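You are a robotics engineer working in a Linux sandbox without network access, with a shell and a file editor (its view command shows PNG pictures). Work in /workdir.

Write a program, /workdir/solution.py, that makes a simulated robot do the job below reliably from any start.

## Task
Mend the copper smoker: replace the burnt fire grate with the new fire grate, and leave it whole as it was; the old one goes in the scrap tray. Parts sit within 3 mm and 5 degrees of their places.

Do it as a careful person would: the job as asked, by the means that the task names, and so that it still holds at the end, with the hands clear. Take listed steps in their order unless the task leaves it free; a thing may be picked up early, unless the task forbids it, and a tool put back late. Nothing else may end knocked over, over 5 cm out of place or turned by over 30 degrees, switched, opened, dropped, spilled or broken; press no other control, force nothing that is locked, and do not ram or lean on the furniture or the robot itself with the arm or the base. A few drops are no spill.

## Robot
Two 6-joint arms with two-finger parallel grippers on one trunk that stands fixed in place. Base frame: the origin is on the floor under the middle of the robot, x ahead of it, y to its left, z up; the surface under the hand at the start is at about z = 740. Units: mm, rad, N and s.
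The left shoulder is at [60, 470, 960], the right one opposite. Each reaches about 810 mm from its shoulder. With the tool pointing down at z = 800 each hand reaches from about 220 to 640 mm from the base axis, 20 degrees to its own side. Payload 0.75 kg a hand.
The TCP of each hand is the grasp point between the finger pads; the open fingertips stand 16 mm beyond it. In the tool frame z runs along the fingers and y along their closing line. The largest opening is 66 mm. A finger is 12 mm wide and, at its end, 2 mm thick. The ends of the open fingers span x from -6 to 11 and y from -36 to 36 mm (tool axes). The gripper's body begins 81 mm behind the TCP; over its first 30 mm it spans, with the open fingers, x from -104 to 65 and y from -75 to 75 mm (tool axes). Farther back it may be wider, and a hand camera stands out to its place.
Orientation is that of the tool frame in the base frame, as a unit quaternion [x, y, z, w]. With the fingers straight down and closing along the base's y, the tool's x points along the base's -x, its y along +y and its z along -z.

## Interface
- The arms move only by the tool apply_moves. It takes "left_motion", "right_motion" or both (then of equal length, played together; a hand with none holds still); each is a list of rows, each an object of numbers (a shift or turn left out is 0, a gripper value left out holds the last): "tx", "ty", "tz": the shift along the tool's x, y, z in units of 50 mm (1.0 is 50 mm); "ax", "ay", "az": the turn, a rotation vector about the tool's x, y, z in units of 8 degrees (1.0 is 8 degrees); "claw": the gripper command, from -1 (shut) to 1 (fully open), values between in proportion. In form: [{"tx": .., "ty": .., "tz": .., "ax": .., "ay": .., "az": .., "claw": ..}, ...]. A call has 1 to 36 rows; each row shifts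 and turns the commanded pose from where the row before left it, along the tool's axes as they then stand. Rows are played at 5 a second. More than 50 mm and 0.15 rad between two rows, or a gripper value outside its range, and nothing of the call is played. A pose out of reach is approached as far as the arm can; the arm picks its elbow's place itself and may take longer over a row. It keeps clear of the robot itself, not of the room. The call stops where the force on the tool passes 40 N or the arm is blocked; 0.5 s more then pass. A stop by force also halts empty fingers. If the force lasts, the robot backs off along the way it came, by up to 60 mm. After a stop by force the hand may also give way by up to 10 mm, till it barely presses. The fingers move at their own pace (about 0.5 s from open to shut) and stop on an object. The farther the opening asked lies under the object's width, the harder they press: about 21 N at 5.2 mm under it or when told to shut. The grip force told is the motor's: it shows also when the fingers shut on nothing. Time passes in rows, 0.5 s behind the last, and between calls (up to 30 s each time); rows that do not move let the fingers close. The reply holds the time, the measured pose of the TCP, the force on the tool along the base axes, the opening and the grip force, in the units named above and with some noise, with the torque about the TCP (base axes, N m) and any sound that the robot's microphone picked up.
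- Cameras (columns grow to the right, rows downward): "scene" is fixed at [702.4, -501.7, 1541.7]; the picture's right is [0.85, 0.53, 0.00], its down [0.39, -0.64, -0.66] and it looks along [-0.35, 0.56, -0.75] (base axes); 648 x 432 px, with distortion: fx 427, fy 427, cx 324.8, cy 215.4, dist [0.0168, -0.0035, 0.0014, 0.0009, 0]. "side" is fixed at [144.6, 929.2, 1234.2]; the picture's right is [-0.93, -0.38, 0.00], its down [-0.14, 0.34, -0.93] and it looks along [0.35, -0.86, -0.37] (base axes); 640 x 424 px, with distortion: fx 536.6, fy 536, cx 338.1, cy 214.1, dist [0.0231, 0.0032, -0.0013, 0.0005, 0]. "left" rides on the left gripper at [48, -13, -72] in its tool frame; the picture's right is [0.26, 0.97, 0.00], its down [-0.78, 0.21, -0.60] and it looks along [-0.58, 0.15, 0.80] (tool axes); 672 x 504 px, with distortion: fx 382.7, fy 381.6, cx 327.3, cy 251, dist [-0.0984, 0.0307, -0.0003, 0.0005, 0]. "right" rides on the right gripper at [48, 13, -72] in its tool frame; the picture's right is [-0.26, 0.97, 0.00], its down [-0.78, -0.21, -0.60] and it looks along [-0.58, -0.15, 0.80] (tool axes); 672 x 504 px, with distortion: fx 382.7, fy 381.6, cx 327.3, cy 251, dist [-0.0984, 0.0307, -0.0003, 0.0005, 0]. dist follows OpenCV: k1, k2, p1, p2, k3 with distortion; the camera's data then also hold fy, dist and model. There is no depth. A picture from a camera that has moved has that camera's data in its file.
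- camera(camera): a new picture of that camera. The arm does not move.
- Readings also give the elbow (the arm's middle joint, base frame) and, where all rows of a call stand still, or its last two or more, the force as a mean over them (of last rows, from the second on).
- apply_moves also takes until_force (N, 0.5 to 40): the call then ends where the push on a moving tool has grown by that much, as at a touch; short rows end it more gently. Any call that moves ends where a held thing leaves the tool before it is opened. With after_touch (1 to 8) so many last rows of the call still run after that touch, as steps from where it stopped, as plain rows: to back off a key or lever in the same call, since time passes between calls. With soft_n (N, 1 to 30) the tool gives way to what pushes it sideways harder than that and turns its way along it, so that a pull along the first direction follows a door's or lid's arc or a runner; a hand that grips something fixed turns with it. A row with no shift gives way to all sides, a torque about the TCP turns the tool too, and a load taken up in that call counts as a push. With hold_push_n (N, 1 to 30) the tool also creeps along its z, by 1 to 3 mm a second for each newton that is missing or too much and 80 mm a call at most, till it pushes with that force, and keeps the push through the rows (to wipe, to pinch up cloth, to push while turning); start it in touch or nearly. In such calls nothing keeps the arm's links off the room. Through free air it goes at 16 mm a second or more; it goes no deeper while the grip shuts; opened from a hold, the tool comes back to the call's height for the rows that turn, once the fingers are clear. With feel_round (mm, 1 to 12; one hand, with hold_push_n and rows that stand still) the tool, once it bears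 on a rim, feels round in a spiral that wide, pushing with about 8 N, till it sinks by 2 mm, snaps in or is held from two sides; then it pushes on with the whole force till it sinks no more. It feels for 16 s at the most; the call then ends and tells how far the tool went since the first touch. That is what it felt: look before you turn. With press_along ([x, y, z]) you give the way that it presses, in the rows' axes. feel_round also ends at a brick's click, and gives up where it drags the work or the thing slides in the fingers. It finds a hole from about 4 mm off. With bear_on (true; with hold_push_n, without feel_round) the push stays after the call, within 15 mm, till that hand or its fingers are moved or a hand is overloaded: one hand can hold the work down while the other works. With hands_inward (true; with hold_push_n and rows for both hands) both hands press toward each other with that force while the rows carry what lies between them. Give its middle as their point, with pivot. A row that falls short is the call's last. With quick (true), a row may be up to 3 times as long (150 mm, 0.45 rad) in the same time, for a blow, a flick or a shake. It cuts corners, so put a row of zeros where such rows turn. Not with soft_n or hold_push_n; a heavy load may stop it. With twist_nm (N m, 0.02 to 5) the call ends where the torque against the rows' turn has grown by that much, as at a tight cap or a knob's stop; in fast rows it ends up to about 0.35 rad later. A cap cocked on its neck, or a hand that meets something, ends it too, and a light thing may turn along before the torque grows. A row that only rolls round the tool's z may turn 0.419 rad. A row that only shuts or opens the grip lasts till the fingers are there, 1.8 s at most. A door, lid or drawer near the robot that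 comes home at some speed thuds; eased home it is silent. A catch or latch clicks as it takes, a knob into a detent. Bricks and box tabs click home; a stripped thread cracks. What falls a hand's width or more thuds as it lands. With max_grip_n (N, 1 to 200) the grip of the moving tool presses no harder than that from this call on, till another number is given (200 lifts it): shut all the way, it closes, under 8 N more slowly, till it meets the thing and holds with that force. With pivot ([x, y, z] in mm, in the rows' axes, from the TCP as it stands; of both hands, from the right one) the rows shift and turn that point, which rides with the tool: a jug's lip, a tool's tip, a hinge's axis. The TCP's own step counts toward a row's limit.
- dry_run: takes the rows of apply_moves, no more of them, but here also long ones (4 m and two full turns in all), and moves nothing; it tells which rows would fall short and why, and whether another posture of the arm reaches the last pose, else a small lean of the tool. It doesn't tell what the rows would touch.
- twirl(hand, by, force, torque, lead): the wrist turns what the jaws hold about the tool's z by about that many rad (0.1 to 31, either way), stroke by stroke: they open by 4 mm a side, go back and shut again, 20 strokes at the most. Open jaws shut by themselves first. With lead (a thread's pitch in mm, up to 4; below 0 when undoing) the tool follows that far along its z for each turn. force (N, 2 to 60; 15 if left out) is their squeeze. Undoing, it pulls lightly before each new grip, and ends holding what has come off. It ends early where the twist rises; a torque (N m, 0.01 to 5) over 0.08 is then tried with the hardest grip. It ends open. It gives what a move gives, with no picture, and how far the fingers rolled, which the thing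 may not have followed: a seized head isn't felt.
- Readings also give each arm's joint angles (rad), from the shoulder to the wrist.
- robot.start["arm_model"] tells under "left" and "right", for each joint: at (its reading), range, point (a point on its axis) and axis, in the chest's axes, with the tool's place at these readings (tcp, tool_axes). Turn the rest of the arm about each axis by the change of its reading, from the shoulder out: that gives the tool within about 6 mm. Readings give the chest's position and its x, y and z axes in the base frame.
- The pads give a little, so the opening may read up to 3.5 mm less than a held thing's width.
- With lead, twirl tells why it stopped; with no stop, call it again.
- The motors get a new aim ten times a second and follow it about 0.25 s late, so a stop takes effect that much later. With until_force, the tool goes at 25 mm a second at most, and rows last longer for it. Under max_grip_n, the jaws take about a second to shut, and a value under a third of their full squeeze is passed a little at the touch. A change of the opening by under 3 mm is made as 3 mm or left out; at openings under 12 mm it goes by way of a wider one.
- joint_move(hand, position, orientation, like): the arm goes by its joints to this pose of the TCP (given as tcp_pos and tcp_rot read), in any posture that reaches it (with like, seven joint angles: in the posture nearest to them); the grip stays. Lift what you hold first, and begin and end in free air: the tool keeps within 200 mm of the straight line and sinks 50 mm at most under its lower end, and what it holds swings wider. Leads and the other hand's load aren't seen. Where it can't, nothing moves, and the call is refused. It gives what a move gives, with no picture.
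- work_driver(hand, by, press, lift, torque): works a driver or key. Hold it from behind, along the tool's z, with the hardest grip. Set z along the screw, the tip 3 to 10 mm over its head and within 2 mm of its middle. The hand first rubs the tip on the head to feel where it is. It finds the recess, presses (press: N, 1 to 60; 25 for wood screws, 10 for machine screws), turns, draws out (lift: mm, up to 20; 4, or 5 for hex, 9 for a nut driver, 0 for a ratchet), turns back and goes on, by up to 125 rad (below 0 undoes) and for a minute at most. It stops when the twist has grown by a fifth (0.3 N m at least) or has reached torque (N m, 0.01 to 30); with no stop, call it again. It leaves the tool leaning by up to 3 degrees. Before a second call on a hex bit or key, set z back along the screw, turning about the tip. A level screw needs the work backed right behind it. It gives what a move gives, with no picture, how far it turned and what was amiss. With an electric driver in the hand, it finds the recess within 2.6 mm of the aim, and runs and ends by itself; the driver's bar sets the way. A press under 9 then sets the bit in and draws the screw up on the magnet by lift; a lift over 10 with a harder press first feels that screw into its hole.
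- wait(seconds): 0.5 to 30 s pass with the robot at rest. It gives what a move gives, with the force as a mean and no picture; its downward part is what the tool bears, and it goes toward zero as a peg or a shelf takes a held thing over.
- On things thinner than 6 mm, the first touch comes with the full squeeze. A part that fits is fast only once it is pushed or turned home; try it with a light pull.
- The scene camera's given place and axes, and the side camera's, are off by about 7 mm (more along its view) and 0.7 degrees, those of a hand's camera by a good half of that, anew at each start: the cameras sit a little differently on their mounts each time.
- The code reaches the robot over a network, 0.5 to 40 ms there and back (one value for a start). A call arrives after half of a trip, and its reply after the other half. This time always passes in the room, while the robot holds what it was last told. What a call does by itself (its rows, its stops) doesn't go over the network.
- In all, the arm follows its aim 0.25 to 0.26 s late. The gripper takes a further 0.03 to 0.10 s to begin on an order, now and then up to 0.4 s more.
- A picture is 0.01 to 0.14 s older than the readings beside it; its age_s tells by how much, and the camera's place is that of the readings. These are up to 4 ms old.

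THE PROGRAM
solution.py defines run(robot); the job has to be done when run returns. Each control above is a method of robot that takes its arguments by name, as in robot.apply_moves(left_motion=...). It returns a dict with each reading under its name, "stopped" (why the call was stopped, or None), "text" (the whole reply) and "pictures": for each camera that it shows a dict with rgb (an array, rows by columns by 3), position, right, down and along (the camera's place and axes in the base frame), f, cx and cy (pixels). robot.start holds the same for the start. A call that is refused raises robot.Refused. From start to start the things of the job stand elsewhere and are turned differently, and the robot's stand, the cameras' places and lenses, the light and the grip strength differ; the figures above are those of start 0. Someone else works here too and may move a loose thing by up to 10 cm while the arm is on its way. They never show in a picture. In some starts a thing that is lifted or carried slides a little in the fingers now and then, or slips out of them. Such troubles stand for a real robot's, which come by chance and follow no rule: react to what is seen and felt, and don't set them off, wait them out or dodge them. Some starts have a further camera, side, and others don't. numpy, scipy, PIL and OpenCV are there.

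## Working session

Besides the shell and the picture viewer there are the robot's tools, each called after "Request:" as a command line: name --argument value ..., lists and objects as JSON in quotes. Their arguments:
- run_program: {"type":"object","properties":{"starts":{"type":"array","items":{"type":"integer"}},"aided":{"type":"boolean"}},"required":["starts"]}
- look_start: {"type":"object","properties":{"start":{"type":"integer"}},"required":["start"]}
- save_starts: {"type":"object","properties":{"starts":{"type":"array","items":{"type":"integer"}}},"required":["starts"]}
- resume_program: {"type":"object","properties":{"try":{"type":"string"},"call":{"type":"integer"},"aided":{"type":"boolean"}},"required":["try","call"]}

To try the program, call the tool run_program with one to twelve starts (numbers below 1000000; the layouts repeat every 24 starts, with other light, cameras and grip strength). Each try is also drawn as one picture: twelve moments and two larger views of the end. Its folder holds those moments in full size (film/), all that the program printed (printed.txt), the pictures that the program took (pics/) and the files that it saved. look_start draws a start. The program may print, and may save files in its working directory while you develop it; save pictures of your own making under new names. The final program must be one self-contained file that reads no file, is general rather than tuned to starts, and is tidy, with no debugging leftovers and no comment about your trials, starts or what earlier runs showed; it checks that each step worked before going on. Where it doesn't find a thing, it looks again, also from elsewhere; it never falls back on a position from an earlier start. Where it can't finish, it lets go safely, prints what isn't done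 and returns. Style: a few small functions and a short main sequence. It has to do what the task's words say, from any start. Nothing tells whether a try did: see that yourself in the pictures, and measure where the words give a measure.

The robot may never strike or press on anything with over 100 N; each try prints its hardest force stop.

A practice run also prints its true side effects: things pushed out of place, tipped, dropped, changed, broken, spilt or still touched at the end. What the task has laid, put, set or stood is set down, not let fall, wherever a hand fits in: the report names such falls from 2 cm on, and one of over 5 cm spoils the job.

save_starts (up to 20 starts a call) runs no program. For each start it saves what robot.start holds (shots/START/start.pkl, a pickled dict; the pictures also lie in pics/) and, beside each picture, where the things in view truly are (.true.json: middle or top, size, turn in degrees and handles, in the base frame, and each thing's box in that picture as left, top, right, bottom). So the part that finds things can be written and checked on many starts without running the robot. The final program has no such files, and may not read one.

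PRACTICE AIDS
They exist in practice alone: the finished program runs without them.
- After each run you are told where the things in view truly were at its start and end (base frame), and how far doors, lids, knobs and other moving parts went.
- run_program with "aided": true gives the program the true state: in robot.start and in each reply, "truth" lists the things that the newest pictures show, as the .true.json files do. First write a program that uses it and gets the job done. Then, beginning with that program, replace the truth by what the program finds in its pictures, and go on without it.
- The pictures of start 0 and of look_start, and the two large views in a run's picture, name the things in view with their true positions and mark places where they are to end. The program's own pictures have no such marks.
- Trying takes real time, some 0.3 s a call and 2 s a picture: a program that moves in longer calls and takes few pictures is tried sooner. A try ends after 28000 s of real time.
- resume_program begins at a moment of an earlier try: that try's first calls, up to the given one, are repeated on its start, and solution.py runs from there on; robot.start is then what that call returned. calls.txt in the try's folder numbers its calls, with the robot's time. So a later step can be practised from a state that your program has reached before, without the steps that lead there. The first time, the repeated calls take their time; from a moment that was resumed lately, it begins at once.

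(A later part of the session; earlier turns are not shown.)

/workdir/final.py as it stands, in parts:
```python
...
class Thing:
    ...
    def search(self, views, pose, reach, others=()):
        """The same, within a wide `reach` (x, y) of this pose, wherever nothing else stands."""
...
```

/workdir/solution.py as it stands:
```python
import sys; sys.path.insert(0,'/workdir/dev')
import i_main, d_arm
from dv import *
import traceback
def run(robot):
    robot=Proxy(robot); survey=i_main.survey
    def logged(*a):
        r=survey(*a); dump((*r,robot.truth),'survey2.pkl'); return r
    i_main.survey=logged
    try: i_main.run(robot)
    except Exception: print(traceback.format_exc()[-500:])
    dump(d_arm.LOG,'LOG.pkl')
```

```bash
cd /workdir && sed -n 860,1290p final.py
```

```text
        shade -= np.median(usual, axis=0)
        votes += seen & (np.ptp(shade, axis=2) < 0.1) & (np.abs(shade[..., 1]) < 0.3)
        count += seen
    return cv2.distanceTransform(np.uint8(votes > 0.3 * count), cv2.DIST_L2, 5) * CELL


def redness(view, cover=None):
    """For each cell: 1 where the picture shows the tray's red, -1 where it shows something else than that or the cover."""
    colour, seen = from_above(view, TABLE + 25)
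    if cover:
        into, points = np.linalg.inv(cover.pose), np.insert(CELLS[seen], 2, TABLE + 25, axis=1)
        seen[seen] = ~cover.hides(carry(into, points + 30 * unit(points - view.eye)), carry(into, view.eye))
    fingers = np.median(view.rgb[view.free < 0.5], axis=0)
    red, green, blue = np.moveaxis(colour / (fingers + 0.1), -1, 0)
    return np.float32(seen * np.where((red > 1.28 * green) & (green - blue < 0.2 * (red - green)), 1, -1))


def pooled(votes):
    return np.sum(votes, axis=0) / np.maximum(np.abs(votes).sum(0), 1)


def tray_share(votes, tray):
    """How red the cells are that a tray with this pose covers."""
    return votes[(np.abs((CELLS - tray[:2, 3]) @ tray[:2, :2]) < [95, 65]).all(-1)].mean()


def find_tray(votes):
    """The pose of the middle of the tray's floor, and how red the cells are that it covers."""
    square = np.stack(np.meshgrid(*[np.arange(-30, 31) * CELL] * 2, indexing="ij"), -1)
    best = (-np.inf,)
    for angle in np.radians(np.arange(0, 180, 5)):
        inside = np.float32((np.abs(square @ turn(UP * angle)[:2, :2]) < [95, 65]).all(-1))
        score = cv2.GaussianBlur(cv2.filter2D(votes, -1, inside / inside.sum()), (0, 0), 1)
        best = max(best, (score.max(), angle, *CELLS.reshape(-1, 2)[score.argmax()]))
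    return frame([*best[2:], TABLE + 4], turn(UP * best[1])), best[0]


def find_bellows(views, foot):
    """The pose at the smoker's foot whose x points to the bellows, from the upper edges of their two boards."""
    edges = np.vstack([grid([x], np.linspace(-40, 40, 12), [z]) for x, z in ((56, 135), (62, 135), (112, 131), (118, 131))])
    spins = turn(UP * np.radians(np.arange(0, 360, 2))[:, None])
    points = foot + edges @ spins.transpose(0, 2, 1)
    return frame(foot, spins[sum(view.evidence(points, spins[:, None, :, 1], 2.25)[0].sum(1) for view in views).argmax()])


# ---------------------------------------------------------------- planning

MIDDLE = np.array([460, 50, TABLE])
AIMS = [0, 0, 1, 3, 5, 0, 2, 4, 6]
MARGIN = 15
HOVER, STAND_OFF = 34, 90
BELLOWS = grid([72, 103], [-28, 0, 28], [134])
TRAY_RIM = np.vstack([grid(np.linspace(-93, 93, 10), [-63, 63], [31]), grid([-93, 93], np.linspace(-42, 42, 5), [31])])
STAND = (130, 0, -120)
LOW, HIGH = 45, 165
TURNS = np.radians([0, 12, -12, 25, -25, 50, -50, 75, -75, 100, -100, 125, -125, 150, -150])
LEANS = np.radians([0, 6, 12, 18, 24, 30, 36, -12, 42, 48, -24, 54, 60, -36])

# Ways to carry a thing, the easiest first: how high the arm must be able to lift it where it takes it
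# and where it puts it, how many of the leans it may use at the smoker and elsewhere, and in how many moves.
Ease = namedtuple("Ease", "lifts smoker_leans leans moves")
EASES = [Ease((HIGH, HIGH), 4, 4, 2), Ease((LOW, HIGH), 4, 14, 2), Ease((LOW, LOW), 4, 14, 3), Ease((LOW, LOW), 8, 14, 3)]


def hand_hull(arm, opening=66):
    """Points on the gripper's body, its camera and the roots of its fingers, in the tool's axes."""
    fingers = np.array([(15, 15, -14), (-10, 3, -10), (-18, 5, -34), (25, 45, -52), (-26, 45, -52)]) + [0, opening / 2, 0]
    camera = [54, -13 * arm.sign, -80] + 24 * unit(grid([0, 1], [-1, 0, 1], [0, 1]))
    return np.vstack([grid(np.linspace(-104, 65, 6), np.linspace(-75, 75, 6), [-81]), camera, fingers, fingers * [1, -1, 1]])


def grasp(arm, grip, lean):
    """A thing's pose in the tool's axes when it is taken with this grip and lean."""
    tool = frame(UP * grip.height, hand_axes(0, lean)) @ frame(-PAD - [0, grip.aside * arm.sign, 0])
    return np.linalg.inv(tool)


def hand_for(hold, place, heading, height=None):
    """The tool's pose that has a thing, held so, upright at this place or at this height over it."""
    return frame([*place[:2], place[2] if height is None else height], turn(UP * heading)) @ np.linalg.inv(hold)


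class Bench:
    """What is known of the table and of what stands on it."""

    def __init__(self, arms, views, landmarks):
        self.arms, self.things = arms, make_things()
        self.body, self.old, self.new, *self.layers = self.things
        self.bare, (self.tray, red) = bare_table(views), find_tray(pooled([redness(view) for view in views]))
        top, anywhere = self.layers[-1], frame(MIDDLE)
        self.new.pose, new_share = self.new.search(views[::2], anywhere, (260, 400))
        top.pose, top_share = top.search(views[::2], shifted(anywhere, UP * top.seat), (260, 400))
        for thing in (self.body, self.old, *self.layers):
            thing.pose, thing.site = frame([*top.place[:2], TABLE + thing.seat]), "smoker"
        self.new.site, self.latched, self.busy, self.misses, self.searches = "table", True, arms[0], 0, 0
        marks = landmarks[landmarks[:, 2] > TABLE + 15]
        marks = marks[(np.linalg.norm(marks[:, None] - marks, axis=2) < 30).sum(1) > 3]
        self.marks = marks[(level(marks, top.place) > 135) & (level(marks, self.new.place) > 55) & (level(marks, self.tray[:3, 3]) > 125)]
        self.bellows = find_bellows(views, self.body.place)
        self.complete = min(new_share, top_share, red) > 0.5

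    @property
    def aim(self):
        """Where a load is steered: to the smoker's middle, or round about it once the load has sat on an edge."""
        way = AIMS[self.misses % len(AIMS)]
        return self.body.place + turn(UP * way * np.pi / 3) @ [1.6 * bool(way), 0, 0]

    def near(self, thing):
        """The other things that may hide it."""
        return [t for t in self.things if t is not thing and level(t.place, thing.place) < 280]

    def nearest(self, place):
        """The arms, the one nearer to this place first."""
        return sorted(self.arms, key=lambda arm: level(arm.chain.shoulder, place))

    def stack(self):
        loads = [arm.load for arm in self.arms]
        return [t for t in self.things if self.in_smoker(t.place) and t.site not in ("lost", "lying") and t not in loads]

    def ground(self, thing):
        """What the thing is in or over, and the height at which it rests there."""
        if self.in_smoker(thing.place):
            return "smoker", TABLE + (thing.perch or thing.seat)
        return ("tray", TABLE + 4) if self.in_tray(thing.place) else ("table", TABLE)

    def site_of(self, thing):
        """Says where a thing stands properly: in the smoker, in the tray or on the table; else it is askew."""
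        site, floor = self.ground(thing)
        centred = site != "smoker" or level(thing.place, self.body.place) < 2 + 0.2 * max(thing.tries, 1)
        if site == "smoker" and (thing.perch or thing is self.layers[-1] and not self.latched):
            return "askew"
        return site if centred and abs(thing.place[2] - floor) < 5.5 and thing.pose[2, 2] > np.cos(0.06) else "askew"

    def next_step(self):
        """The thing to be moved next and its target; None when the job is done."""
        for thing in self.things:
            if thing.site == "lying":
                return thing, "upright"
        wanted = [self.new, *self.layers] if self.old.site == "tray" else []
        good = list(takewhile(lambda thing: thing.site == "smoker", wanted))
        if wanted and good == wanted:
            return None
        due = wanted[len(good)] if wanted else self.old
        wrong = [thing for thing in self.stack()[1:] if thing not in good]
        if wrong and wrong != [due]:
            return wrong[-1], "table"
        return due, "smoker" if wanted else "tray"

    def posts(self, but=None):
        """All obstacles as upright cylinders (x, y, radius, top), except a carried thing."""
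        shift = self.body.place - self.bellows[:3, 3]
        posts = [(*p[:2], 23 + min(0.7 * np.linalg.norm(shift), 50), p[2]) for p in carry(self.bellows, BELLOWS) + shift]
        posts += [(*p[:2], 17, p[2]) for p in carry(self.tray, TRAY_RIM)]
        for thing in self.things:
            if thing is not but:
                slack = 0 if thing.pose[2, 2] > 0.99 else thing.radius
                posts += [(*p[:2], r, p[2] + slack) for r, p in zip(thing.outline[:, 0], carry(thing.pose, thing.outline[:, 1:] * UP))]
        return np.vstack([posts, np.c_[self.marks[:, :2], np.full(len(self.marks), 12), self.marks[:, 2] + 15]])

    def in_smoker(self, place):
        return level(place, self.body.place) < 30

    def in_tray(self, place):
        return (np.abs(carry(np.linalg.inv(self.tray), place)[:2]) < [75, 45]).all()

    def heading(self, arm, thing, place, hold, lift=LOW):
        """A heading with which the arm can grip the thing at this place and lift its foot that high; None if there is none.

        On the smoker, the top is held along the bellows if it can be, so that a pull does not tip the smoker."""
        posts = self.posts(thing)
        posts = posts[level(posts, place) > 30]
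        lift = thing.gates[0] + MARGIN if self.in_smoker(place) else lift
        turns = list(TURNS if arm.load else TURNS[:7])
        if thing is self.layers[-1] and self.in_smoker(place):
            turns.insert(0, (heading_of(self.bellows) - arm.bearing(place)) % np.pi - np.pi / 2)
        for heading in arm.bearing(place) + np.array(turns):
            pose = hand_for(hold, place, heading)
            hull = carry(pose, hand_hull(arm))
            if min(clearance(arm, hull, posts), hull[:, 2].min() - TABLE) > 10 and all(
                    arm.reaches(shifted(pose, UP * up)) for up in (-10, TABLE + lift - place[2])):
                return heading
        return None

    def lean(self, arm, thing, places, ease):
        """The least lean that serves the arm where it takes the thing and where it puts it; None if there is none."""
        for lean in LEANS[:ease.smoker_leans if any(map(self.in_smoker, places)) else ease.leans]:
            if all(self.heading(arm, thing, place, grasp(arm, thing.grip, lean), lift) is not None for place, lift in zip(places, ease.lifts)):
                return lean
        return None

    def spots(self, thing, arms):
        """Bare places where the thing can stand, the handiest for these arms first."""
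        cells, posts = CELLS[::4, ::4].reshape(-1, 2), self.posts(thing)
        room = np.minimum(self.bare[::4, ::4].ravel(), (level(cells[:, None], posts) - posts[:, 2]).min(1)) - thing.radius
        elbow_room = np.minimum(room, level(cells, self.body.place) - 105 - thing.radius)
        away = np.array([level(cells, arm.chain.shoulder) for arm in arms])
        cost = 0.3 * level(cells, thing.place) + 1.6 * np.maximum(away, 440).max(0) - np.interp(elbow_room, [-50, 55, 110], [0, 315, 400])
        fit = (room > 15) & (away.min(0) > 250) & (away.max(0) < 720)
        return peaks(np.insert(cells[fit], 2, TABLE, axis=1), -cost[fit], 20, 40)

    def goals(self, thing, target):
        if target == "smoker":
            return [self.body.place + UP * thing.seat]
        return [carry(self.tray, [along, 0, 0]) for along in (0, -25, 25)] if target == "tray" else []

    def first_move(self, thing, source, goals, ease, moves):
        """The arm, lean and place for the first of so many moves to a goal, or to any spot if there is no goal; else None."""
        for arm in [arm for arm in self.nearest(source) if self.lean(arm, thing, [source], ease) is not None]:
            if moves == 1:
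                places = goals or self.spots(thing, [arm])
            elif moves == 2:
                places = self.spots(thing, [arm, self.nearest(goals[0])[0]])
            else:
                places = self.spots(thing, [arm])[:3]
            for place in places:
                lean = self.lean(arm, thing, [source, place], ease)
                if lean is not None and (moves == 1 or self.first_move(thing, place, goals, ease, moves - 1)):
                    return arm, lean, place
        return None

    def plan(self, thing, target):
        """Which arm carries the thing next, with what lean, and where to: the target, or a spot on the way."""
        goals = self.goals(thing, target)
        for ease in EASES:
            if goals and all(self.lean(arm, thing, [goal], ease) is None for arm, goal in product(self.arms, goals)):
                continue
            for moves in range(ease.moves if goals else 1):
                move = self.first_move(thing, thing.place, goals, ease, moves + 1)
                if move:
                    return move
        raise Impasse(f"no arm can carry the {thing.name} to the {target}")


def pinches(bench, arm, thing, pose, by_tail):
    """Ways to take a thing that lies so, each as its merit, the hand's pose and the hold, without regard to reach."""
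    grip, end = (thing.tail, thing.flip) if by_tail else (thing.grip, frame(0))
    hull, tips = hand_hull(arm, grip.opening), grid([-1, 9], np.array([-0.5, 0.5]) * (grip.opening + 5), [16])
    posts, head = bench.posts(thing), pose @ frame(0, turn(UP * np.arctan2(-pose[2, 1], -pose[2, 0]))) @ end
    tilt = np.degrees(np.arccos(head[2, 2]))
    for way, slant, spin in product((-1, 1), range(0, 65, 8), range(-36, 37, 9)):
        if grip.aside and tilt - slant > 50:
            continue
        spun = head @ frame(0, turn(UP * np.radians(spin + 90 - 90 * way)))
        hand = spun @ np.linalg.inv(grasp(arm, grip, way * np.radians(tilt - slant)))
        shallow = max(TABLE + 1.5 - carry(hand, tips)[:, 2].min(), 0) / -hand[2, 2]
        hand = shifted(hand, -hand[:3, 2] * shallow)
        body, whole = (np.vstack([carry(hand, points - UP * back) for back in (0, HOVER / 2, HOVER)]) for points in (hull, np.vstack([hull, tips])))
        room = min(clearance(arm, whole, posts), body[:, 2].min() - TABLE, thing.distance(carry(np.linalg.inv(pose), body)).min() + 2)
        stands = by_tail or carry(np.linalg.inv(spun) @ hand, hull)[:, 2].min() > 12
        if room > 2 and shallow < 5.5 and stands:
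            yield 3 * min(room, 12) - abs(slant - 32) / 2 - abs(spin) / 2 - 2 * shallow + 5 * way, hand, np.linalg.inv(hand) @ spun @ end


def can_lift(arm, hand):
    """Whether the arm can come down to this pose along the fingers, and go up from it."""
    back = -HOVER * hand[:3, 2]
    return all(arm.reaches(shifted(hand, shift)) for shift in (0, back, back + UP * STAND_OFF, UP * STAND_OFF))


def raisings(bench, thing, pose, by_tail=False):
    """Each arm, hand's pose and hold with which a thing that lies so can be lifted, the best first."""
    ways = [(merit, arm, hand, hold) for arm in bench.arms if level(arm.chain.shoulder, pose[:3, 3]) < 850
            for merit, hand, hold in pinches(bench, arm, thing, pose, by_tail)]
    return (way[1:] for way in sorted(ways, key=lambda way: -way[0]) if can_lift(*way[1:3]))


def turning(bench, thing):
    """How to lift a lying thing by its tail, and the hand's pose that then lays it down with its head easy to get at."""
    for arm, hand, hold in islice(raisings(bench, thing, thing.pose, True), 0, 30, 10):
        for place, angle in product(bench.spots(thing, [arm])[:5], TURNS):
            laid = frame(place * [1, 1, 0], turn(UP * angle)) @ shifted(hand, -thing.middle * [1, 1, 0])
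            if can_lift(arm, laid) and clearance(arm, carry(laid, hand_hull(arm)), bench.posts(thing)) > MARGIN and any(
                    raisings(bench, thing, laid @ hold)):
                return (arm, hand, hold), laid
    raise Impasse(f"no hand can get at the fallen {thing.name}")


def clearance(arm, points, posts):
    """How far these points keep from the posts and from the robot's own stand."""
    stand = (points - arm.chain.shoulder - STAND)[:, ::2].max(1)
    return min(np.maximum(level(points[:, None], posts) - posts[:, 2], points[:, 2:] - posts[:, 3]).min(), stand.min())


def room_at(bench, arm, poses):
    """The least clearance of the hand and its load at these poses."""
    if arm.load:
        angle = np.arange(12) * np.pi / 6
        ring = np.c_[np.cos(angle), np.sin(angle), 0 * angle] * arm.load.radius
        ends = carry(arm.hold, np.vstack([ring, ring + UP * arm.load.height]))
    else:
        ends = grid([4], [-36, -12, 12, 36], [16])
    points, posts = np.vstack([hand_hull(arm), ends]), bench.posts(arm.load)
    return min(min(clearance(arm, p, posts), p[:, 2].min() - TABLE) for p in (carry(pose, points) for pose in poses))


def room_for(bench, arm, a, b=None):
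    """The same at one pose, or on the straight line to another."""
    return room_at(bench, arm, [a] if b is None else [between(a, b, s) for s in np.linspace(0, 1, int(np.linalg.norm(gap(a, b)[:3]) / 15) + 3)])


def drawn_in(arm, pose):
    """The pose, drawn toward the shoulder as far as is needed to reach it."""
    inward = unit((arm.chain.shoulder - pose[:3, 3]) * [1, 1, 0])
    return next((p for p in (shifted(pose, inward * d) for d in (*range(0, 300, 15), -30, -60)) if arm.reaches(p)), None)


def freed(bench, arm, pose):
    """The nearest pose, higher or closer, that is in reach and clear of everything."""
    for up in range(0, 300, 15):
        near = drawn_in(arm, shifted(pose, UP * up))
        if near is not None and room_for(bench, arm, near) > MARGIN:
            return near
    raise Trouble(f"the {arm.side} hand has no room near {pose[:3, 3].round()}")


def direct_ways(bench, arm, goal, first, last):
    """Poses that lead straight to the goal, or up, over and down to it, the lowest way first."""
    start = arm.pose
    if level(start[:3, 3], goal[:3, 3]) < 130 and room_for(bench, arm, start, goal) > max(min(first, last), 3):
        yield [goal]
    for height in np.arange(max(start[2, 3], goal[2, 3]), 1160, 15):
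        up, over = (drawn_in(arm, shifted(pose, UP * (height - pose[2, 3]))) for pose in (start, goal))
        if up is not None and over is not None and all(room_for(bench, arm, a, b) > need for a, b, need in
                                                       ((up, over, MARGIN), (start, up, first), (over, goal, last))):
            yield [up, over, goal]


def detour(bench, arm, goal, need):
    """Joint angles along some free way to the goal, found by growing random ways from both ends; None if there is none."""
    def sweep(a, b):
        return [a + (b - a) * share for share in eased(np.abs(b - a)[:3].sum() / 0.04, np.abs(b - a).sum() / 0.1)]

    def free(a, b):
        return room_at(bench, arm, [arm.build.tool(q) for q in sweep(a, b)]) > need

    def shortest(stops):
        last = next(k for k in range(len(stops) - 1, 0, -1) if k == 1 or free(stops[0], stops[k]))
        return sweep(stops[0], stops[last]) + (shortest(stops[last:]) if stops[last + 1:] else [])

    if not arm.reaches(goal):
        return None
    trees, random = [[[arm.q]], [[arm.posture(goal)]]], np.random.default_rng(0)
    for count in range(600):
        stray = random.normal([0, 0, 0.7, 0, 0, 0], [1, 1, 1, 0.001, 0.001, 0.002]) * (20 + count % 5 * 25)
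        pose = nudged(between(arm.pose, goal, np.clip(random.uniform(-0.3, 1.3), 0, 1)), stray)
        via = arm.posture(pose)
        if via is not None and pose[0, 3] > 240 and room_for(bench, arm, pose) > MARGIN:
            ways = [min(tree, key=lambda way: np.abs(way[-1] - via).sum()) + [via] for tree in trees]
            joined = [free(*way[-2:]) for way in ways]
            if all(joined):
                return shortest(ways[0] + ways[1][-2::-1])
            for tree, way in compress(zip(trees, ways), joined):
                tree.append(way)
    return None


def travel(bench, arm, goal, step=25, **options):
    """Goes to the goal by a way that keeps clear of everything."""
    first, last = (min(MARGIN, room_for(bench, arm, pose) - 1) for pose in (arm.pose, goal))
    lines = (arm.line(poses, step) for poses in direct_ways(bench, arm, goal, first, last))
    path = next(filter(None, lines), None) or detour(bench, arm, goal, min(first, last, 10) - 1)
    if path is None:
        raise Trouble(f"the {arm.side} arm has no way to {goal[:3, 3].round()}")
    arm.follow(path, **options)


# ---------------------------------------------------------------- finding things again

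VIEWPOINTS = [(20, 0, 75), (120, 0, 150), (60, 90, 130), (60, -90, 130)]
SIDE_VIEWS = [(20, -115), (60, 120), (100, 105), (-30, -110), (100, -80)]


def resting(bench, thing):
    """Its pose if it stands upright on what is under it."""
    return frame([*thing.place[:2], bench.ground(thing)[1]])


def recognise(bench, thing, view, reach=0):
    """Updates where the thing stands, along with what it stands in. Says whether the picture shows it."""
    stack = bench.stack() if thing in bench.stack() else [thing]
    lead = thing if thing in bench.layers or thing.perch else stack[0]
    pose, share = lead.search_near([view], resting(bench, lead), 6, bench.near(lead))
    if share < SURE + 0.1 and reach:
        far = lead.search([view], resting(bench, lead), (reach, reach), bench.near(lead))
        pose, share = far if far[1] > share + 0.05 else (pose, share)
    if share < SURE:
        return False
    shift = (pose[:3, 3] - lead.place) * [1, 1, 0]
    for part in stack:
        part.pose = pose if part is lead else shifted(part.pose, shift * (np.linalg.norm(shift) > 2.5))
    for part in [t for t in stack if t in (bench.body, thing) and t is not lead]:
        pose, share = part.search_near([view], resting(bench, part), 4, bench.near(part))
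        if share > FAINT:
            part.pose = pose
        elif part is thing:
            return False
    return True


def rest(bench, arm):
    if level(arm.pose[:3, 3], arm.home[:3, 3]) > 20:
        travel(bench, arm, arm.home)


def call_on(bench, arm):
    """Takes the other arm out of this one's way."""
    for other in bench.arms:
        if other is not arm:
            rest(bench, other)
    bench.busy = arm


def viewpoint(arm, point, back, aside, up):
    heading = arm.bearing(point)
    return frame(point + turn(UP * heading) @ [-back, aside, up], hand_axes(heading))


def check_tray(bench, arm, view):
    """Says whether the tray is where it was. In doubt it looks from farther off, and follows the tray if that has been moved."""
    votes = [redness(view, bench.old)]
    if tray_share(votes[0], bench.tray) > 0.5 * tray_share(np.abs(votes[0]), bench.tray) + 0.01:
        return True
    for offset in VIEWPOINTS[1:]:
        travel(bench, arm, freed(bench, arm, viewpoint(arm, bench.tray[:3, 3] + UP * 140, *offset)), rest=2)
        votes.append(redness(arm.look(), bench.old))
    tray, share = find_tray(pooled(votes))
    if share < max(tray_share(pooled(votes), bench.tray) + 0.1, 0.3):
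        return True
    bench.tray = tray
    return False
```

```bash
cd /workdir && sed -n 1290,1690p final.py
```

```text
def locate(bench, arm, thing):
    """Looks at the thing with the empty hand, from further places if need be, till it is seen where it was expected."""
    offsets = list(VIEWPOINTS)
    for count in range(7):
        expected = resting(bench, thing)[:3, 3]
        travel(bench, arm, freed(bench, arm, viewpoint(arm, expected + UP * thing.height, *offsets[0])), claw=1, rest=2)
        view = arm.look()
        if not recognise(bench, thing, view, 200 if count else 120):
            offsets.append(offsets.pop(0))
        elif level(thing.place, expected) < 20:
            if bench.ground(thing)[0] == "tray":
                check_tray(bench, arm, view)
            thing.site = bench.site_of(thing)
            return
    thing.site = "lost"
    raise Trouble(f"the {thing.name} is not where it was")


def hunt(bench, thing, views):
    """Finds a thing that has gone astray: in or on the smoker, standing on the table, or fallen over."""
    last, others = np.r_[thing.place[:2], TABLE], [t for t in bench.things if t is not thing and t.site != "lost"]
    thing.pose, thing.perch = bench.body.pose, 0
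    showing = [view for view in views if sample(view.free, view.pixels(thing.place[None] + UP * 130))[0]] or views
    seated, *perched = (thing.search(showing, shifted(thing.pose, UP * height), (20, 20), others) for height in (thing.seat, *thing.gates))
    finds = [(seated[0], seated[1] + 0.1), *perched]
    thing.pose = frame(0)
    for (place, reach), fallen in product(((last, (200, 200)), (MIDDLE, (280, 680))), range(1 + bool(thing.tilts))):
        if best(finds)[1] < CERTAIN:
            finds.append(thing.search_fallen(views, place, reach, others) if fallen else thing.search(views, frame(place), reach, others))
    pose, share = best(finds)
    thing.pose = pose if share > SURE else frame(last)
    if share <= SURE:
        raise Impasse(f"the {thing.name} is nowhere to be seen")
    if pose[2, 2] > 0.5:
        thing.site, thing.perch = None, (pose[2, 3] - TABLE) * (pose[2, 3] > TABLE + thing.seat + 6)
    else:
        thing.site = "tray" if thing is bench.old and bench.in_tray(thing.middle) else "lying"
        if thing.tail is thing.grip:
            thing.pose = min(pose, pose @ thing.flip, key=lambda either: level(either[:3, 3], last))


def take_stock(bench):
    """Looks over the whole table again and finds whatever is not where it was."""
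    views, rise = [], RISES[bench.searches % len(RISES)]
    bench.searches += 1
    for arm in bench.arms:
        call_on(bench, arm)
        rest(bench, arm)
        for place in SURVEY:
            arm.go(shifted(arm.around(*place), UP * rise), step=30, claw=1, rest=2)
            views.append(arm.look())
    bench.bellows, bench.bare = find_bellows(views, bench.body.place), np.maximum(bench.bare, bare_table(views))
    for thing in bench.things:
        if thing.site in ("table", "lying", "askew") and thing.fit(views, thing.pose, [3, 3, 3, 0.01, 0.01], bench.near(thing))[1] < SURE:
            thing.site = "lost"
    for thing in bench.things:
        if thing.site == "lost":
            hunt(bench, thing, views)


def check_hold(bench, arm):
    """Sees how the load lies in the fingers now. Returns the picture."""
    view, thing = arm.look(), arm.load
    pose, share = thing.search_in_hand(view, view.tool @ arm.hold, bench.near(thing))
    if share > LIKELY:
        arm.hold = np.linalg.inv(view.tool) @ pose
        thing.pose = arm.pose @ arm.hold
    return view


def sight(bench, arm, view, pose):
    """How many points of the smoker's rim the loaded hand would see from this pose."""
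    view, load, body = copy(view), copy(arm.load), bench.body
    view.pose, load.pose = pose @ arm.build.mount(), pose @ arm.hold
    points = body.edges(body.pose, view.eye, [load if t is arm.load else t for t in bench.near(body)])[0]
    return sample(view.free, view.pixels(carry(body.pose, points))).sum() if len(points) else 0


def look_past_load(bench, arm, view, heading):
    """Finds the smoker with the loaded hand, from where the load hides least of it."""
    above = hand_for(arm.hold, bench.body.place, heading, TABLE + arm.load.gates[0] + MARGIN + 5)
    poses = [freed(bench, arm, shifted(above, turn(UP * heading) @ [-back, aside * arm.sign, 0])) for back, aside in SIDE_VIEWS]
    for pose in sorted(poses, key=lambda pose: -sight(bench, arm, view, pose))[:4]:
        travel(bench, arm, pose, step=18, rest=2)
        if recognise(bench, bench.body, check_hold(bench, arm), 120):
            return
    raise Trouble("the smoker is not to be seen")


# ---------------------------------------------------------------- taking and putting

def heading_for(bench, arm, thing, place, hold, lift=LOW):
    heading = bench.heading(arm, thing, place, hold, lift)
    if heading is None:
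        raise Trouble(f"the {arm.side} hand cannot hold the {thing.name} at {place.round()}")
    return heading


def draw_out(bench, arm, start):
    """Goes straight up from this pose till the fingers and their load are clear."""
    up = HOVER
    if arm.load:
        foot = (start @ arm.hold)[:3, 3]
        up = TABLE - foot[2] + (arm.load.gates[0] + MARGIN if level(foot, bench.body.place) < 60 else LOW)
    for height, step in ((min(up, 16), 3), (up, 7)):
        if start[2, 3] + height > arm.pose[2, 3] + 6:
            arm.go(shifted(start, UP * height), step=step, free=False)


def unlatch(arm, start):
    """Eases the top off its catch, gently at first, since the smoker is light. Says whether it came off."""
    pulls = [partial(arm.bear, start, force) for force in [0.5, 1, 1.5, 2, 2.5, 3, -1] * 2]
    tugs = [partial(arm.go, shifted(start, UP * up), step=100, free=False, quick=True) for up in (20, 30, 30, 45)]
    back = partial(arm.go, shifted(start, -UP), step=4, free=False)
    for attempt in pulls + [move for tug in tugs for move in (tug, back)]:
        if "pop" not in arm.heard:
            attempt()
    return "pop" in arm.heard


def close_on(arm, thing, grip, *way):
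    """Goes through these poses with open fingers and grips the thing."""
    arm.grip(grip.opening)
    arm.go(*way, step=6)
    arm.settle(way[-1], PAD)
    arm.hold, arm.heard, thing.site = np.linalg.inv(arm.pose) @ thing.pose, "", None
    arm.grip(0, max_grip_n=grip.squeeze)
    if abs(arm.width - grip.width) > 3 or arm.width < 0.3 * grip.width:
        raise Trouble(f"the fingers missed the {thing.name}")
    arm.load, arm.pinch, thing.perch = thing, grip, 0


def take(bench, arm, thing, lean):
    """Grips the thing and lifts it clear. Returns the picture of it in the hand."""
    planned, hold = thing.place, grasp(arm, thing.grip, lean)
    locate(bench, arm, thing)
    if level(thing.place, planned) > 20:
        raise Trouble(f"the {thing.name} has been moved")
    heading = heading_for(bench, arm, thing, thing.place, hold)
    travel(bench, arm, shifted(hand_for(hold, thing.place, heading), UP * HOVER), step=15, rest=2)
    if not recognise(bench, thing, arm.look()):
        raise Trouble(f"the {thing.name} is no longer under the hand")
    pose = hand_for(hold, thing.place, heading)
    thing.pose = thing.pose @ frame(0, turn(UP * heading))
    close_on(arm, thing, thing.grip, shifted(pose, UP * 20), pose)
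    start = arm.pose
    if thing is bench.layers[-1] and bench.latched:
        if not unlatch(arm, start):
            let_go(arm)
            raise Impasse(f"the {thing.name} does not come off")
        bench.latched = False
    draw_out(bench, arm, start)
    return check_hold(bench, arm)


def lower(arm, place, heading, height, slack=4, free=False):
    """Lets the load down to this height; a long way begins with a short trial. Says whether it sank freely."""
    now = arm.load.place[2]
    for stop, step in [(now - 10, 2.5), (height, 7)] if now - height > 25 else [(height, 2.5)]:
        arm.go(hand_for(arm.hold, place, heading, stop), step=step, free=free)
        if arm.load.place[2] > stop + slack:
            return False
    return True


def press_home(arm, place, heading):
    """Pushes the load straight down, harder and harder, till it snaps in. Says whether it did."""
    for force in np.arange(1, 24, 1.5):
        if "snap" in arm.heard or "click" in arm.heard:
            return True
        if arm.force[2] > 32:
            break
        arm.bear(hand_for(arm.hold, place, heading, arm.load.place[2]), -force)
    return False


def let_go(arm, away=UP):
    arm.load = None
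    arm.go(arm.pose, free=False)
    arm.grip(arm.pinch.opening)
    arm.go(shifted(arm.pose, away * HOVER), step=7, free=False)


def set_down(bench, arm, place):
    thing = arm.load
    heading = heading_for(bench, arm, thing, place, arm.hold)
    above = hand_for(arm.hold, place, heading, place[2] + LOW)
    travel(bench, arm, above, step=18, rest=2)
    if bench.ground(thing)[0] == "tray":
        if not check_tray(bench, arm, arm.look()):
            raise Trouble("the tray has been moved")
        travel(bench, arm, above, step=18, rest=2)
    for _ in range(3):
        check_hold(bench, arm)
        if lower(arm, place, heading, place[2] + 8, free=True) and lower(arm, place, heading, place[2], 8):
            return let_go(arm)
        arm.go(shifted(arm.pose, UP * 12), step=4, free=False)
    raise Trouble(f"the {thing.name} does not come down")


def park(bench, arm):
    """Sets the load down on the handiest spot that the hand can reach with it."""
    for place in bench.spots(arm.load, [arm]):
        if bench.heading(arm, arm.load, place, arm.hold) is not None:
            return set_down(bench, arm, place)
    raise Impasse(f"there is no place for the {arm.load.name}")


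def lift_fallen(bench, thing, grip, arm, hand, hold):
    """Comes down to a lying thing, looking at it on the way, grips it and lifts it."""
    call_on(bench, arm)
    arm.grip(grip.opening)
    thing.pose, seen = hand @ hold, False
    for move, up in ((partial(travel, bench, arm), STAND_OFF), (arm.go, 0)):
        move(shifted(thing.pose @ np.linalg.inv(hold) @ frame(-UP * HOVER), UP * up), step=12, rest=2)
        view = arm.look()
        pose, share = thing.search_lying([view], thing.pose, bench.near(thing))
        if share > LIKELY:
            thing.pose, seen = pose, True
    if not seen:
        thing.site = "lost"
        raise Trouble(f"the {thing.name} no longer lies under the hand")
    close_on(arm, thing, grip, thing.pose @ np.linalg.inv(hold))
    arm.go(shifted(arm.pose, UP * LOW), step=6, free=False)


def stand_up(bench, thing):
    """Stands a fallen thing on the table again. If its head is out of reach, it is only laid another way round."""
    way = next(raisings(bench, thing, thing.pose), None)
    if way:
        lift_fallen(bench, thing, thing.grip, *way)
        park(bench, bench.busy)
        locate(bench, bench.busy, thing)
    else:
        (arm, *way), laid = turning(bench, thing)
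        lift_fallen(bench, thing, thing.tail, arm, *way)
        travel(bench, arm, shifted(laid, UP * LOW), step=15)
        arm.go(shifted(laid, UP * 10), shifted(laid, UP * 2), step=4, free=False)
        thing.site = "lying"
        let_go(arm, -laid[:3, 2])
        arm.go(shifted(arm.pose, UP * STAND_OFF))


def line_up(bench, arm, heading, height):
    """Centres the load over the smoker at this height, by a picture that shows both."""
    if arm.load.place[2] < height - 2:
        arm.go(shifted(arm.pose, UP * (height + 2 - arm.load.place[2])), step=3, free=False)
    recognise(bench, bench.body, check_hold(bench, arm) if height > TABLE + min(arm.load.gates) else arm.look())
    above = hand_for(arm.hold, bench.aim, heading, height - 2)
    arm.go(above, step=2, free=False)
    arm.settle(above, arm.hold[:3, 3])


def sink(bench, arm, heading, above, below, aside):
    """Lowers the load from one height to the other, again and again till it ends centred. Says whether it got down."""
    for count in range(5):
        line_up(bench, arm, heading, above)
        if not lower(arm, bench.aim, heading, below, 3.2):
            bench.misses += 1
        elif count >= 2 or level(arm.load.place, bench.aim) < aside:
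            return True
    return False


def thread(bench, arm, heading):
    """Lowers the load into the smoker, aimed anew above each narrow place. Says whether it went home."""
    thing, arm.heard = arm.load, ""
    stages = [(gate + 7, gate - 5, 2.5) for gate in TABLE + np.array(thing.gates)]
    if thing is not bench.layers[-1]:
        stages.append((TABLE + thing.seat + 7, TABLE + thing.seat + 1, 1.3))
    for above, below, aside in stages:
        if not (lower(arm, bench.aim, heading, min(above, arm.load.place[2]), free=True) and sink(bench, arm, heading, above, below, aside)):
            return False
    return thing is not bench.layers[-1] or press_home(arm, bench.aim, heading)


def check_grip(arm):
    if carry(np.linalg.inv(arm.hold), PAD)[2] > arm.pinch.height + 9.5:
        raise Trouble(f"the {arm.load.name} has slid too far in the fingers")


def insert(bench, arm, view):
    thing, body, bench.misses = arm.load, bench.body, 0
    for _ in range(4):
        check_grip(arm)
        heading = heading_for(bench, arm, thing, body.place + UP * thing.seat, arm.hold)
        look_past_load(bench, arm, view, heading)
        check_grip(arm)
        travel(bench, arm, hand_for(arm.hold, body.place, heading, TABLE + thing.gates[0] + MARGIN), step=12, rest=2)
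        view = check_hold(bench, arm)
        if thread(bench, arm, heading):
            let_go(arm)
            thing.tries += 1
            bench.latched = thing is bench.layers[-1] and "pop" not in arm.heard
            return
        draw_out(bench, arm, arm.pose)
    raise Trouble(f"the {thing.name} does not go in")


def carry_on(bench, thing, target):
    """Carries the thing to its target, or to a spot on the way there, and checks how it stands."""
    arm, lean, place = bench.plan(thing, target)
    call_on(bench, arm)
    view = take(bench, arm, thing, lean)
    if bench.in_smoker(place):
        insert(bench, arm, view)
    else:
        set_down(bench, arm, place)
    locate(bench, arm, thing)


def recover(bench, stuck):
    """After a mishap: frees the hand, sets down what it holds and finds what has gone astray."""
    arm = bench.busy
    if not arm.load:
        arm.grip(min(arm.width + 12, 66))
    if arm.load or room_for(bench, arm, arm.pose) < 5:
        draw_out(bench, arm, arm.pose)
    arm.anchor()
    if arm.load:
        check_hold(bench, arm)
        park(bench, arm)
    for thing in bench.things:
        if thing.site is None:
            thing.site = "lost" if thing.place[2] > TABLE + thing.gates[0] - 20 else None
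            thing.pose = resting(bench, thing)
    if stuck or any(thing.site == "lost" for thing in bench.things):
        take_stock(bench)
    for thing in bench.things:
        if thing.site is None:
            arm = bench.busy if level(bench.busy.chain.shoulder, thing.place) < 680 else bench.nearest(thing.place)[0]
            call_on(bench, arm)
            locate(bench, arm, thing)


def mend(bench):
    """Does step after step till the smoker is whole again or too much has gone wrong."""
    patience, mishap, mishaps = 100, None, Counter()
    while patience > 0:
        try:
            if mishap:
                recover(bench, isinstance(mishap, Impasse) or mishaps[str(mishap)] % 3 == 0)
            mishap, step = None, bench.next_step()
            if step is None:
                return
            stand_up(bench, step[0]) if step[1] == "upright" else carry_on(bench, *step)
        except (Trouble, bench.busy.robot.Refused) as trouble:
            print(f"Mishap: {trouble}")
            mishap = trouble
            mishaps[str(mishap)] += 1
        patience -= 20 if isinstance(mishap, Impasse) else 3 if mishap else 1


# ---------------------------------------------------------------- the job

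def look_over(robot):
    """Surveys the table, from other heights too if need be. Returns the bench, or None if something is missing."""
    arms = [Arm(robot, side) for side in ("left", "right")]
    for rise in RISES:
        try:
            bench = Bench(arms, *survey(arms, rise))
            if bench.complete:
                return bench
        except (Trouble, robot.Refused, ValueError, IndexError) as trouble:
            print(f"Mishap in the survey: {trouble}")
            for arm in arms:
                arm.anchor()
    return None


def clear_hands(bench):
    """Sets down what a hand still holds and takes both hands out of the way."""
    for arm in bench.arms * 2:
        try:
            if arm.load:
                lower(arm, arm.load.place.copy(), heading_of(arm.load.pose), bench.ground(arm.load)[1])
                let_go(arm)
            rest(bench, arm)
        except (Trouble, arm.robot.Refused) as trouble:
            print(f"Mishap: {trouble}")


def report(bench):
    places = [(bench.old, "tray")] + [(thing, "smoker") for thing in (bench.new, *bench.layers)]
    undone = [f"the {thing.name} is not in place in the {site}" for thing, site in places if thing.site != site]
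    print("Not done: " + "; ".join(undone) + "." if undone else "Done: the smoker is whole, with its new grate, and the burnt one is in the tray.")


def run(robot):
    bench = look_over(robot)
    if bench is None:
        print("Not done: the smoker, the new grate and the scrap tray were not all found; nothing was moved.")
        return
    mend(bench)
    clear_hands(bench)
    report(bench)
```

```bash
cd /workdir && cat > /tmp/unused.py <<'E'
import ast,re,collections
src=open('/workdir/final.py').read(); t=ast.parse(src)
cnt=collections.Counter(re.findall(r'[A-Za-z_]\w*',src))
defs=[]
for n in ast.walk(t):
    if isinstance(n,(ast.FunctionDef,ast.ClassDef)): defs.append(n.name)
    if isinstance(n,ast.ImportFrom): defs+= [a.name for a in n.names]
for n in t.body:
    if isinstance(n,ast.Assign):
        for x in ast.walk(n.targets[0]):
            if isinstance(x,ast.Name): defs.append(x.id)
print('once:',[d for d in defs if cnt[d]<2])
# unused locals/args
for f in ast.walk(t):
    if isinstance(f,ast.FunctionDef):
        st={x.id for x in ast.walk(f) if isinstance(x,ast.Name) and isinstance(x.ctx,ast.Store)}|{a.arg for a in f.args.args}
        ld={x.id for x in ast.walk(f) if isinstance(x,ast.Name) and isinstance(x.ctx,ast.Load)}
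        u=st-ld-{'_','self'}
        if u: print(f.name,u)
attrs={x.attr for x in ast.walk(t) if isinstance(x,ast.Attribute) and isinstance(x.ctx,ast.Store)}-{x.attr for x in ast.walk(t) if isinstance(x,ast.Attribute) and isinstance(x.ctx,ast.Load)}
print('attrs',attrs)
print([l for l in src.split('\n') if re.search(r'open\(|pickle|dbg|truth|save|/workdir',l)])
E
python3 /tmp/unused.py; cp -r dev dev_bak5; cp final.py final_063.py; cp final.py solution.py
```

```text
once: []
attrs set()
[]
```

Request:
run_program --starts '[75,76,77,78,79,80,81,82]'

```text
start 75: the program ran to its end; ended at 786 s after 424 calls; force stops 0; side effects: none; picture: runs/063_start75/film.png
truly, at the start (base frame, mm): copper smoker middle [405.0, 123.0, 807.0], turned -14.0 degrees; new fire grate middle [388.0, -60.0, 810.0], turned -149.0 degrees; spark screen middle [372.0, 131.0, 898.0], turned -14.0 degrees; smoker funnel top middle [372.0, 131.0, 905.0], turned -14.0 degrees; scrap tray top [540.0, -308.0, 744.0], turned -73.0 degrees; scrap tray middle [540.0, -308.0, 757.0], turned -73.0 degrees; smoker leaflet middle [693.0, 230.0, 873.0], turned -98.0 degrees
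truly, at the end (base frame, mm): copper smoker middle [405.0, 125.0, 807.0], turned -14.0 degrees; new fire grate middle [371.0, 133.0, 814.0], turned -118.0 degrees; fuel cartridge middle [371.0, 132.0, 829.0], turned -14.0 degrees; spark screen middle [373.0, 133.0, 898.0], turned -10.0 degrees; smoker funnel top middle [372.0, 133.0, 905.0], turned -9.0 degrees; burnt fire grate middle [542.0, -306.0, 814.0], turned -84.0 degrees; scrap tray top [540.0, -308.0, 744.0], turned -73.0 degrees; scrap tray middle [540.0, -308.0, 757.0], turned -73.0 degrees
Done: the smoker is whole, with its new grate, and the burnt one is in the tray.

start 76: the program ran to its end; ended at 708 s after 383 calls; force stops 0; side effects: none; picture: runs/063_start76/film.png
truly, at the start (base frame, mm): copper smoker middle [406.0, 158.0, 807.0], turned 0.0 degrees; new fire grate middle [424.0, -2.0, 810.0], turned 3.0 degrees; spark screen middle [373.0, 158.0, 898.0], turned 0.0 degrees; smoker funnel top middle [373.0, 158.0, 905.0], turned 0.0 degrees; scrap tray top [433.0, -273.0, 744.0], turned -98.0 degrees; scrap tray middle [433.0, -273.0, 757.0], turned -98.0 degrees
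truly, at the end (base frame, mm): copper smoker middle [390.0, 164.0, 807.0], turned 0.0 degrees; new fire grate middle [357.0, 164.0, 814.0], turned 6.0 degrees; fuel cartridge middle [356.0, 165.0, 829.0], turned -1.0 degrees; spark screen middle [356.0, 165.0, 898.0], turned -1.0 degrees; smoker funnel top middle [356.0, 164.0, 905.0], turned 1.0 degrees; burnt fire grate middle [436.0, -273.0, 814.0], turned -53.0 degrees; scrap tray top [433.0, -273.0, 744.0], turned -98.0 degrees; scrap tray middle [433.0, -273.0, 757.0], turned -98.0 degrees; smoker leaflet middle [676.0, 449.0, 873.0], turned -86.0 degrees
Done: the smoker is whole, with its new grate, and the burnt one is in the tray.

start 77: the program ran to its end; ended at 729 s after 387 calls; force stops 0; side effects: none; picture: runs/063_start77/film.png
truly, at the start (base frame, mm): copper smoker middle [342.0, 122.0, 807.0], turned -51.0 degrees; new fire grate middle [501.0, 194.0, 810.0], turned -69.0 degrees; fuel cartridge middle [321.0, 148.0, 829.0], turned -51.0 degrees; spark screen middle [321.0, 148.0, 898.0], turned -51.0 degrees; smoker funnel top middle [321.0, 148.0, 905.0], turned -51.0 degrees; scrap tray top [538.0, -242.0, 744.0], turned -118.0 degrees; scrap tray middle [538.0, -242.0, 757.0], turned -118.0 degrees
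truly, at the end (base frame, mm): copper smoker middle [340.0, 125.0, 807.0], turned -53.0 degrees; new fire grate middle [321.0, 151.0, 814.0], turned -95.0 degrees; fuel cartridge middle [320.0, 152.0, 829.0], turned -51.0 degrees; spark screen middle [321.0, 151.0, 898.0], turned -45.0 degrees; smoker funnel top middle [320.0, 152.0, 905.0], turned -51.0 degrees; burnt fire grate middle [541.0, -244.0, 814.0], turned -110.0 degrees; scrap tray top [538.0, -242.0, 744.0], turned -118.0 degrees; smoker leaflet middle [602.0, 491.0, 873.0], turned -87.0 degrees; scrap tray middle [538.0, -242.0, 757.0], turned -118.0 degrees
Mishap: the liner slipped out of the fingers
Done: the smoker is whole, with its new grate, and the burnt one is in the tray.

start 78: the program ran to its end; ended at 900 s after 499 calls; force stops 0; side effects: none; picture: runs/063_start78/film.png
truly, at the start (base frame, mm): copper smoker middle [399.0, 133.0, 807.0], turned -38.0 degrees; new fire grate middle [490.0, -107.0, 810.0], turned 9.0 degrees; spark screen middle [373.0, 153.0, 898.0], turned -38.0 degrees; smoker funnel top middle [373.0, 153.0, 905.0], turned -38.0 degrees; scrap tray top [489.0, -317.0, 744.0], turned -63.0 degrees; scrap tray middle [489.0, -317.0, 757.0], turned -63.0 degrees
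truly, at the end (base frame, mm): copper smoker middle [397.0, 134.0, 807.0], turned -39.0 degrees; fuel cartridge middle [371.0, 156.0, 829.0], turned -30.0 degrees; spark screen middle [371.0, 155.0, 898.0], turned -38.0 degrees; smoker funnel top middle [371.0, 155.0, 905.0], turned -38.0 degrees; burnt fire grate middle [492.0, -318.0, 814.0], turned -103.0 degrees; scrap tray top [489.0, -317.0, 744.0], turned -63.0 degrees; scrap tray middle [489.0, -317.0, 757.0], turned -63.0 degrees
Done: the smoker is whole, with its new grate, and the burnt one is in the tray.

start 79: the program ran to its end; ended at 824 s after 451 calls; force stops 0; side effects: none; picture: runs/063_start79/film.png
truly, at the start (base frame, mm): copper smoker middle [476.0, 207.0, 807.0], turned -8.0 degrees; new fire grate middle [585.0, -100.0, 810.0], turned 134.0 degrees; smoker funnel top middle [443.0, 211.0, 905.0], turned -8.0 degrees; scrap tray top [391.0, -290.0, 744.0], turned -76.0 degrees; scrap tray middle [391.0, -290.0, 757.0], turned -76.0 degrees
truly, at the end (base frame, mm): copper smoker middle [475.0, 206.0, 807.0], turned -7.0 degrees; new fire grate middle [442.0, 211.0, 814.0], turned -172.0 degrees; fuel cartridge middle [441.0, 210.0, 829.0], turned -9.0 degrees; spark screen middle [443.0, 210.0, 898.0], turned -9.0 degrees; smoker funnel top middle [442.0, 210.0, 905.0], turned -8.0 degrees; burnt fire grate middle [390.0, -287.0, 814.0], turned -63.0 degrees; scrap tray top [391.0, -290.0, 744.0], turned -76.0 degrees; scrap tray middle [391.0, -290.0, 757.0], turned -76.0 degrees
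Done: the smoker is whole, with its new grate, and the burnt one is in the tray.

start 80: the program ran to its end; ended at 876 s after 496 calls; force stops 0; side effects: none; picture: runs/063_start80/film.png
truly, at the start (base frame, mm): copper smoker middle [393.0, 102.0, 807.0], turned 1.0 degrees; new fire grate middle [389.0, -124.0, 810.0], turned -93.0 degrees; smoker funnel top middle [360.0, 101.0, 905.0], turned 1.0 degrees; scrap tray top [530.0, -275.0, 744.0], turned -92.0 degrees; scrap tray middle [530.0, -275.0, 757.0], turned -92.0 degrees
truly, at the end (base frame, mm): copper smoker middle [391.0, 103.0, 807.0], turned -1.0 degrees; new fire grate middle [358.0, 103.0, 814.0], turned -67.0 degrees; fuel cartridge middle [358.0, 103.0, 829.0], turned -3.0 degrees; spark screen middle [358.0, 103.0, 898.0], turned -3.0 degrees; smoker funnel top middle [357.0, 103.0, 905.0], turned 1.0 degrees; burnt fire grate middle [534.0, -276.0, 814.0], turned -58.0 degrees; scrap tray top [530.0, -275.0, 744.0], turned -92.0 degrees; smoker leaflet middle [629.0, 422.0, 873.0], turned -109.0 degrees; scrap tray middle [530.0, -275.0, 757.0], turned -92.0 degrees
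Done: the smoker is whole, with its new grate, and the burnt one is in the tray.

start 81: the program ran to its end; ended at 1144 s after 564 calls; force stops 0; side effects: none; picture: runs/063_start81/film.png
truly, at the start (base frame, mm): copper smoker middle [477.0, 92.0, 807.0], turned -28.0 degrees; new fire grate middle [420.0, -101.0, 810.0], turned 51.0 degrees; smoker funnel top middle [447.0, 108.0, 905.0], turned -28.0 degrees; scrap tray top [459.0, -267.0, 744.0], turned -100.0 degrees; scrap tray middle [459.0, -267.0, 757.0], turned -100.0 degrees
truly, at the end (base frame, mm): copper smoker middle [477.0, 94.0, 807.0], turned -30.0 degrees; new fire grate middle [447.0, 111.0, 814.0], turned 92.0 degrees; fuel cartridge middle [447.0, 111.0, 829.0], turned -28.0 degrees; spark screen middle [448.0, 111.0, 898.0], turned -27.0 degrees; smoker funnel top middle [448.0, 110.0, 905.0], turned -31.0 degrees; burnt fire grate middle [465.0, -270.0, 814.0], turned 69.0 degrees; scrap tray top [459.0, -267.0, 744.0], turned -100.0 degrees; scrap tray middle [459.0, -267.0, 757.0], turned -100.0 degrees
Mishap: the burnt grate slipped out of the fingers
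Mishap: the burnt grate is not where it was
Done: the smoker is whole, with its new grate, and the burnt one is in the tray.

start 82: the program ran to its end; ended at 794 s after 439 calls; force stops 0; side effects: none; picture: runs/063_start82/film.png
truly, at the start (base frame, mm): copper smoker middle [526.0, 95.0, 807.0], turned -11.0 degrees; new fire grate middle [310.0, -28.0, 810.0], turned -52.0 degrees; smoker funnel top middle [493.0, 102.0, 905.0], turned -11.0 degrees; scrap tray top [447.0, -269.0, 744.0], turned -95.0 degrees; scrap tray middle [447.0, -269.0, 757.0], turned -95.0 degrees
truly, at the end (base frame, mm): copper smoker middle [527.0, 96.0, 807.0], turned -11.0 degrees; new fire grate middle [495.0, 102.0, 814.0], turned -28.0 degrees; spark screen middle [494.0, 101.0, 898.0], turned -20.0 degrees; smoker funnel top middle [494.0, 102.0, 905.0], turned -14.0 degrees; burnt fire grate middle [449.0, -268.0, 814.0], turned -73.0 degrees; scrap tray top [447.0, -269.0, 744.0], turned -95.0 degrees; scrap tray middle [447.0, -269.0, 757.0], turned -95.0 degrees; smoker leaflet middle [697.0, 405.0, 873.0], turned -96.0 degrees
Done: the smoker is whole, with its new grate, and the burnt one is in the tray.
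```

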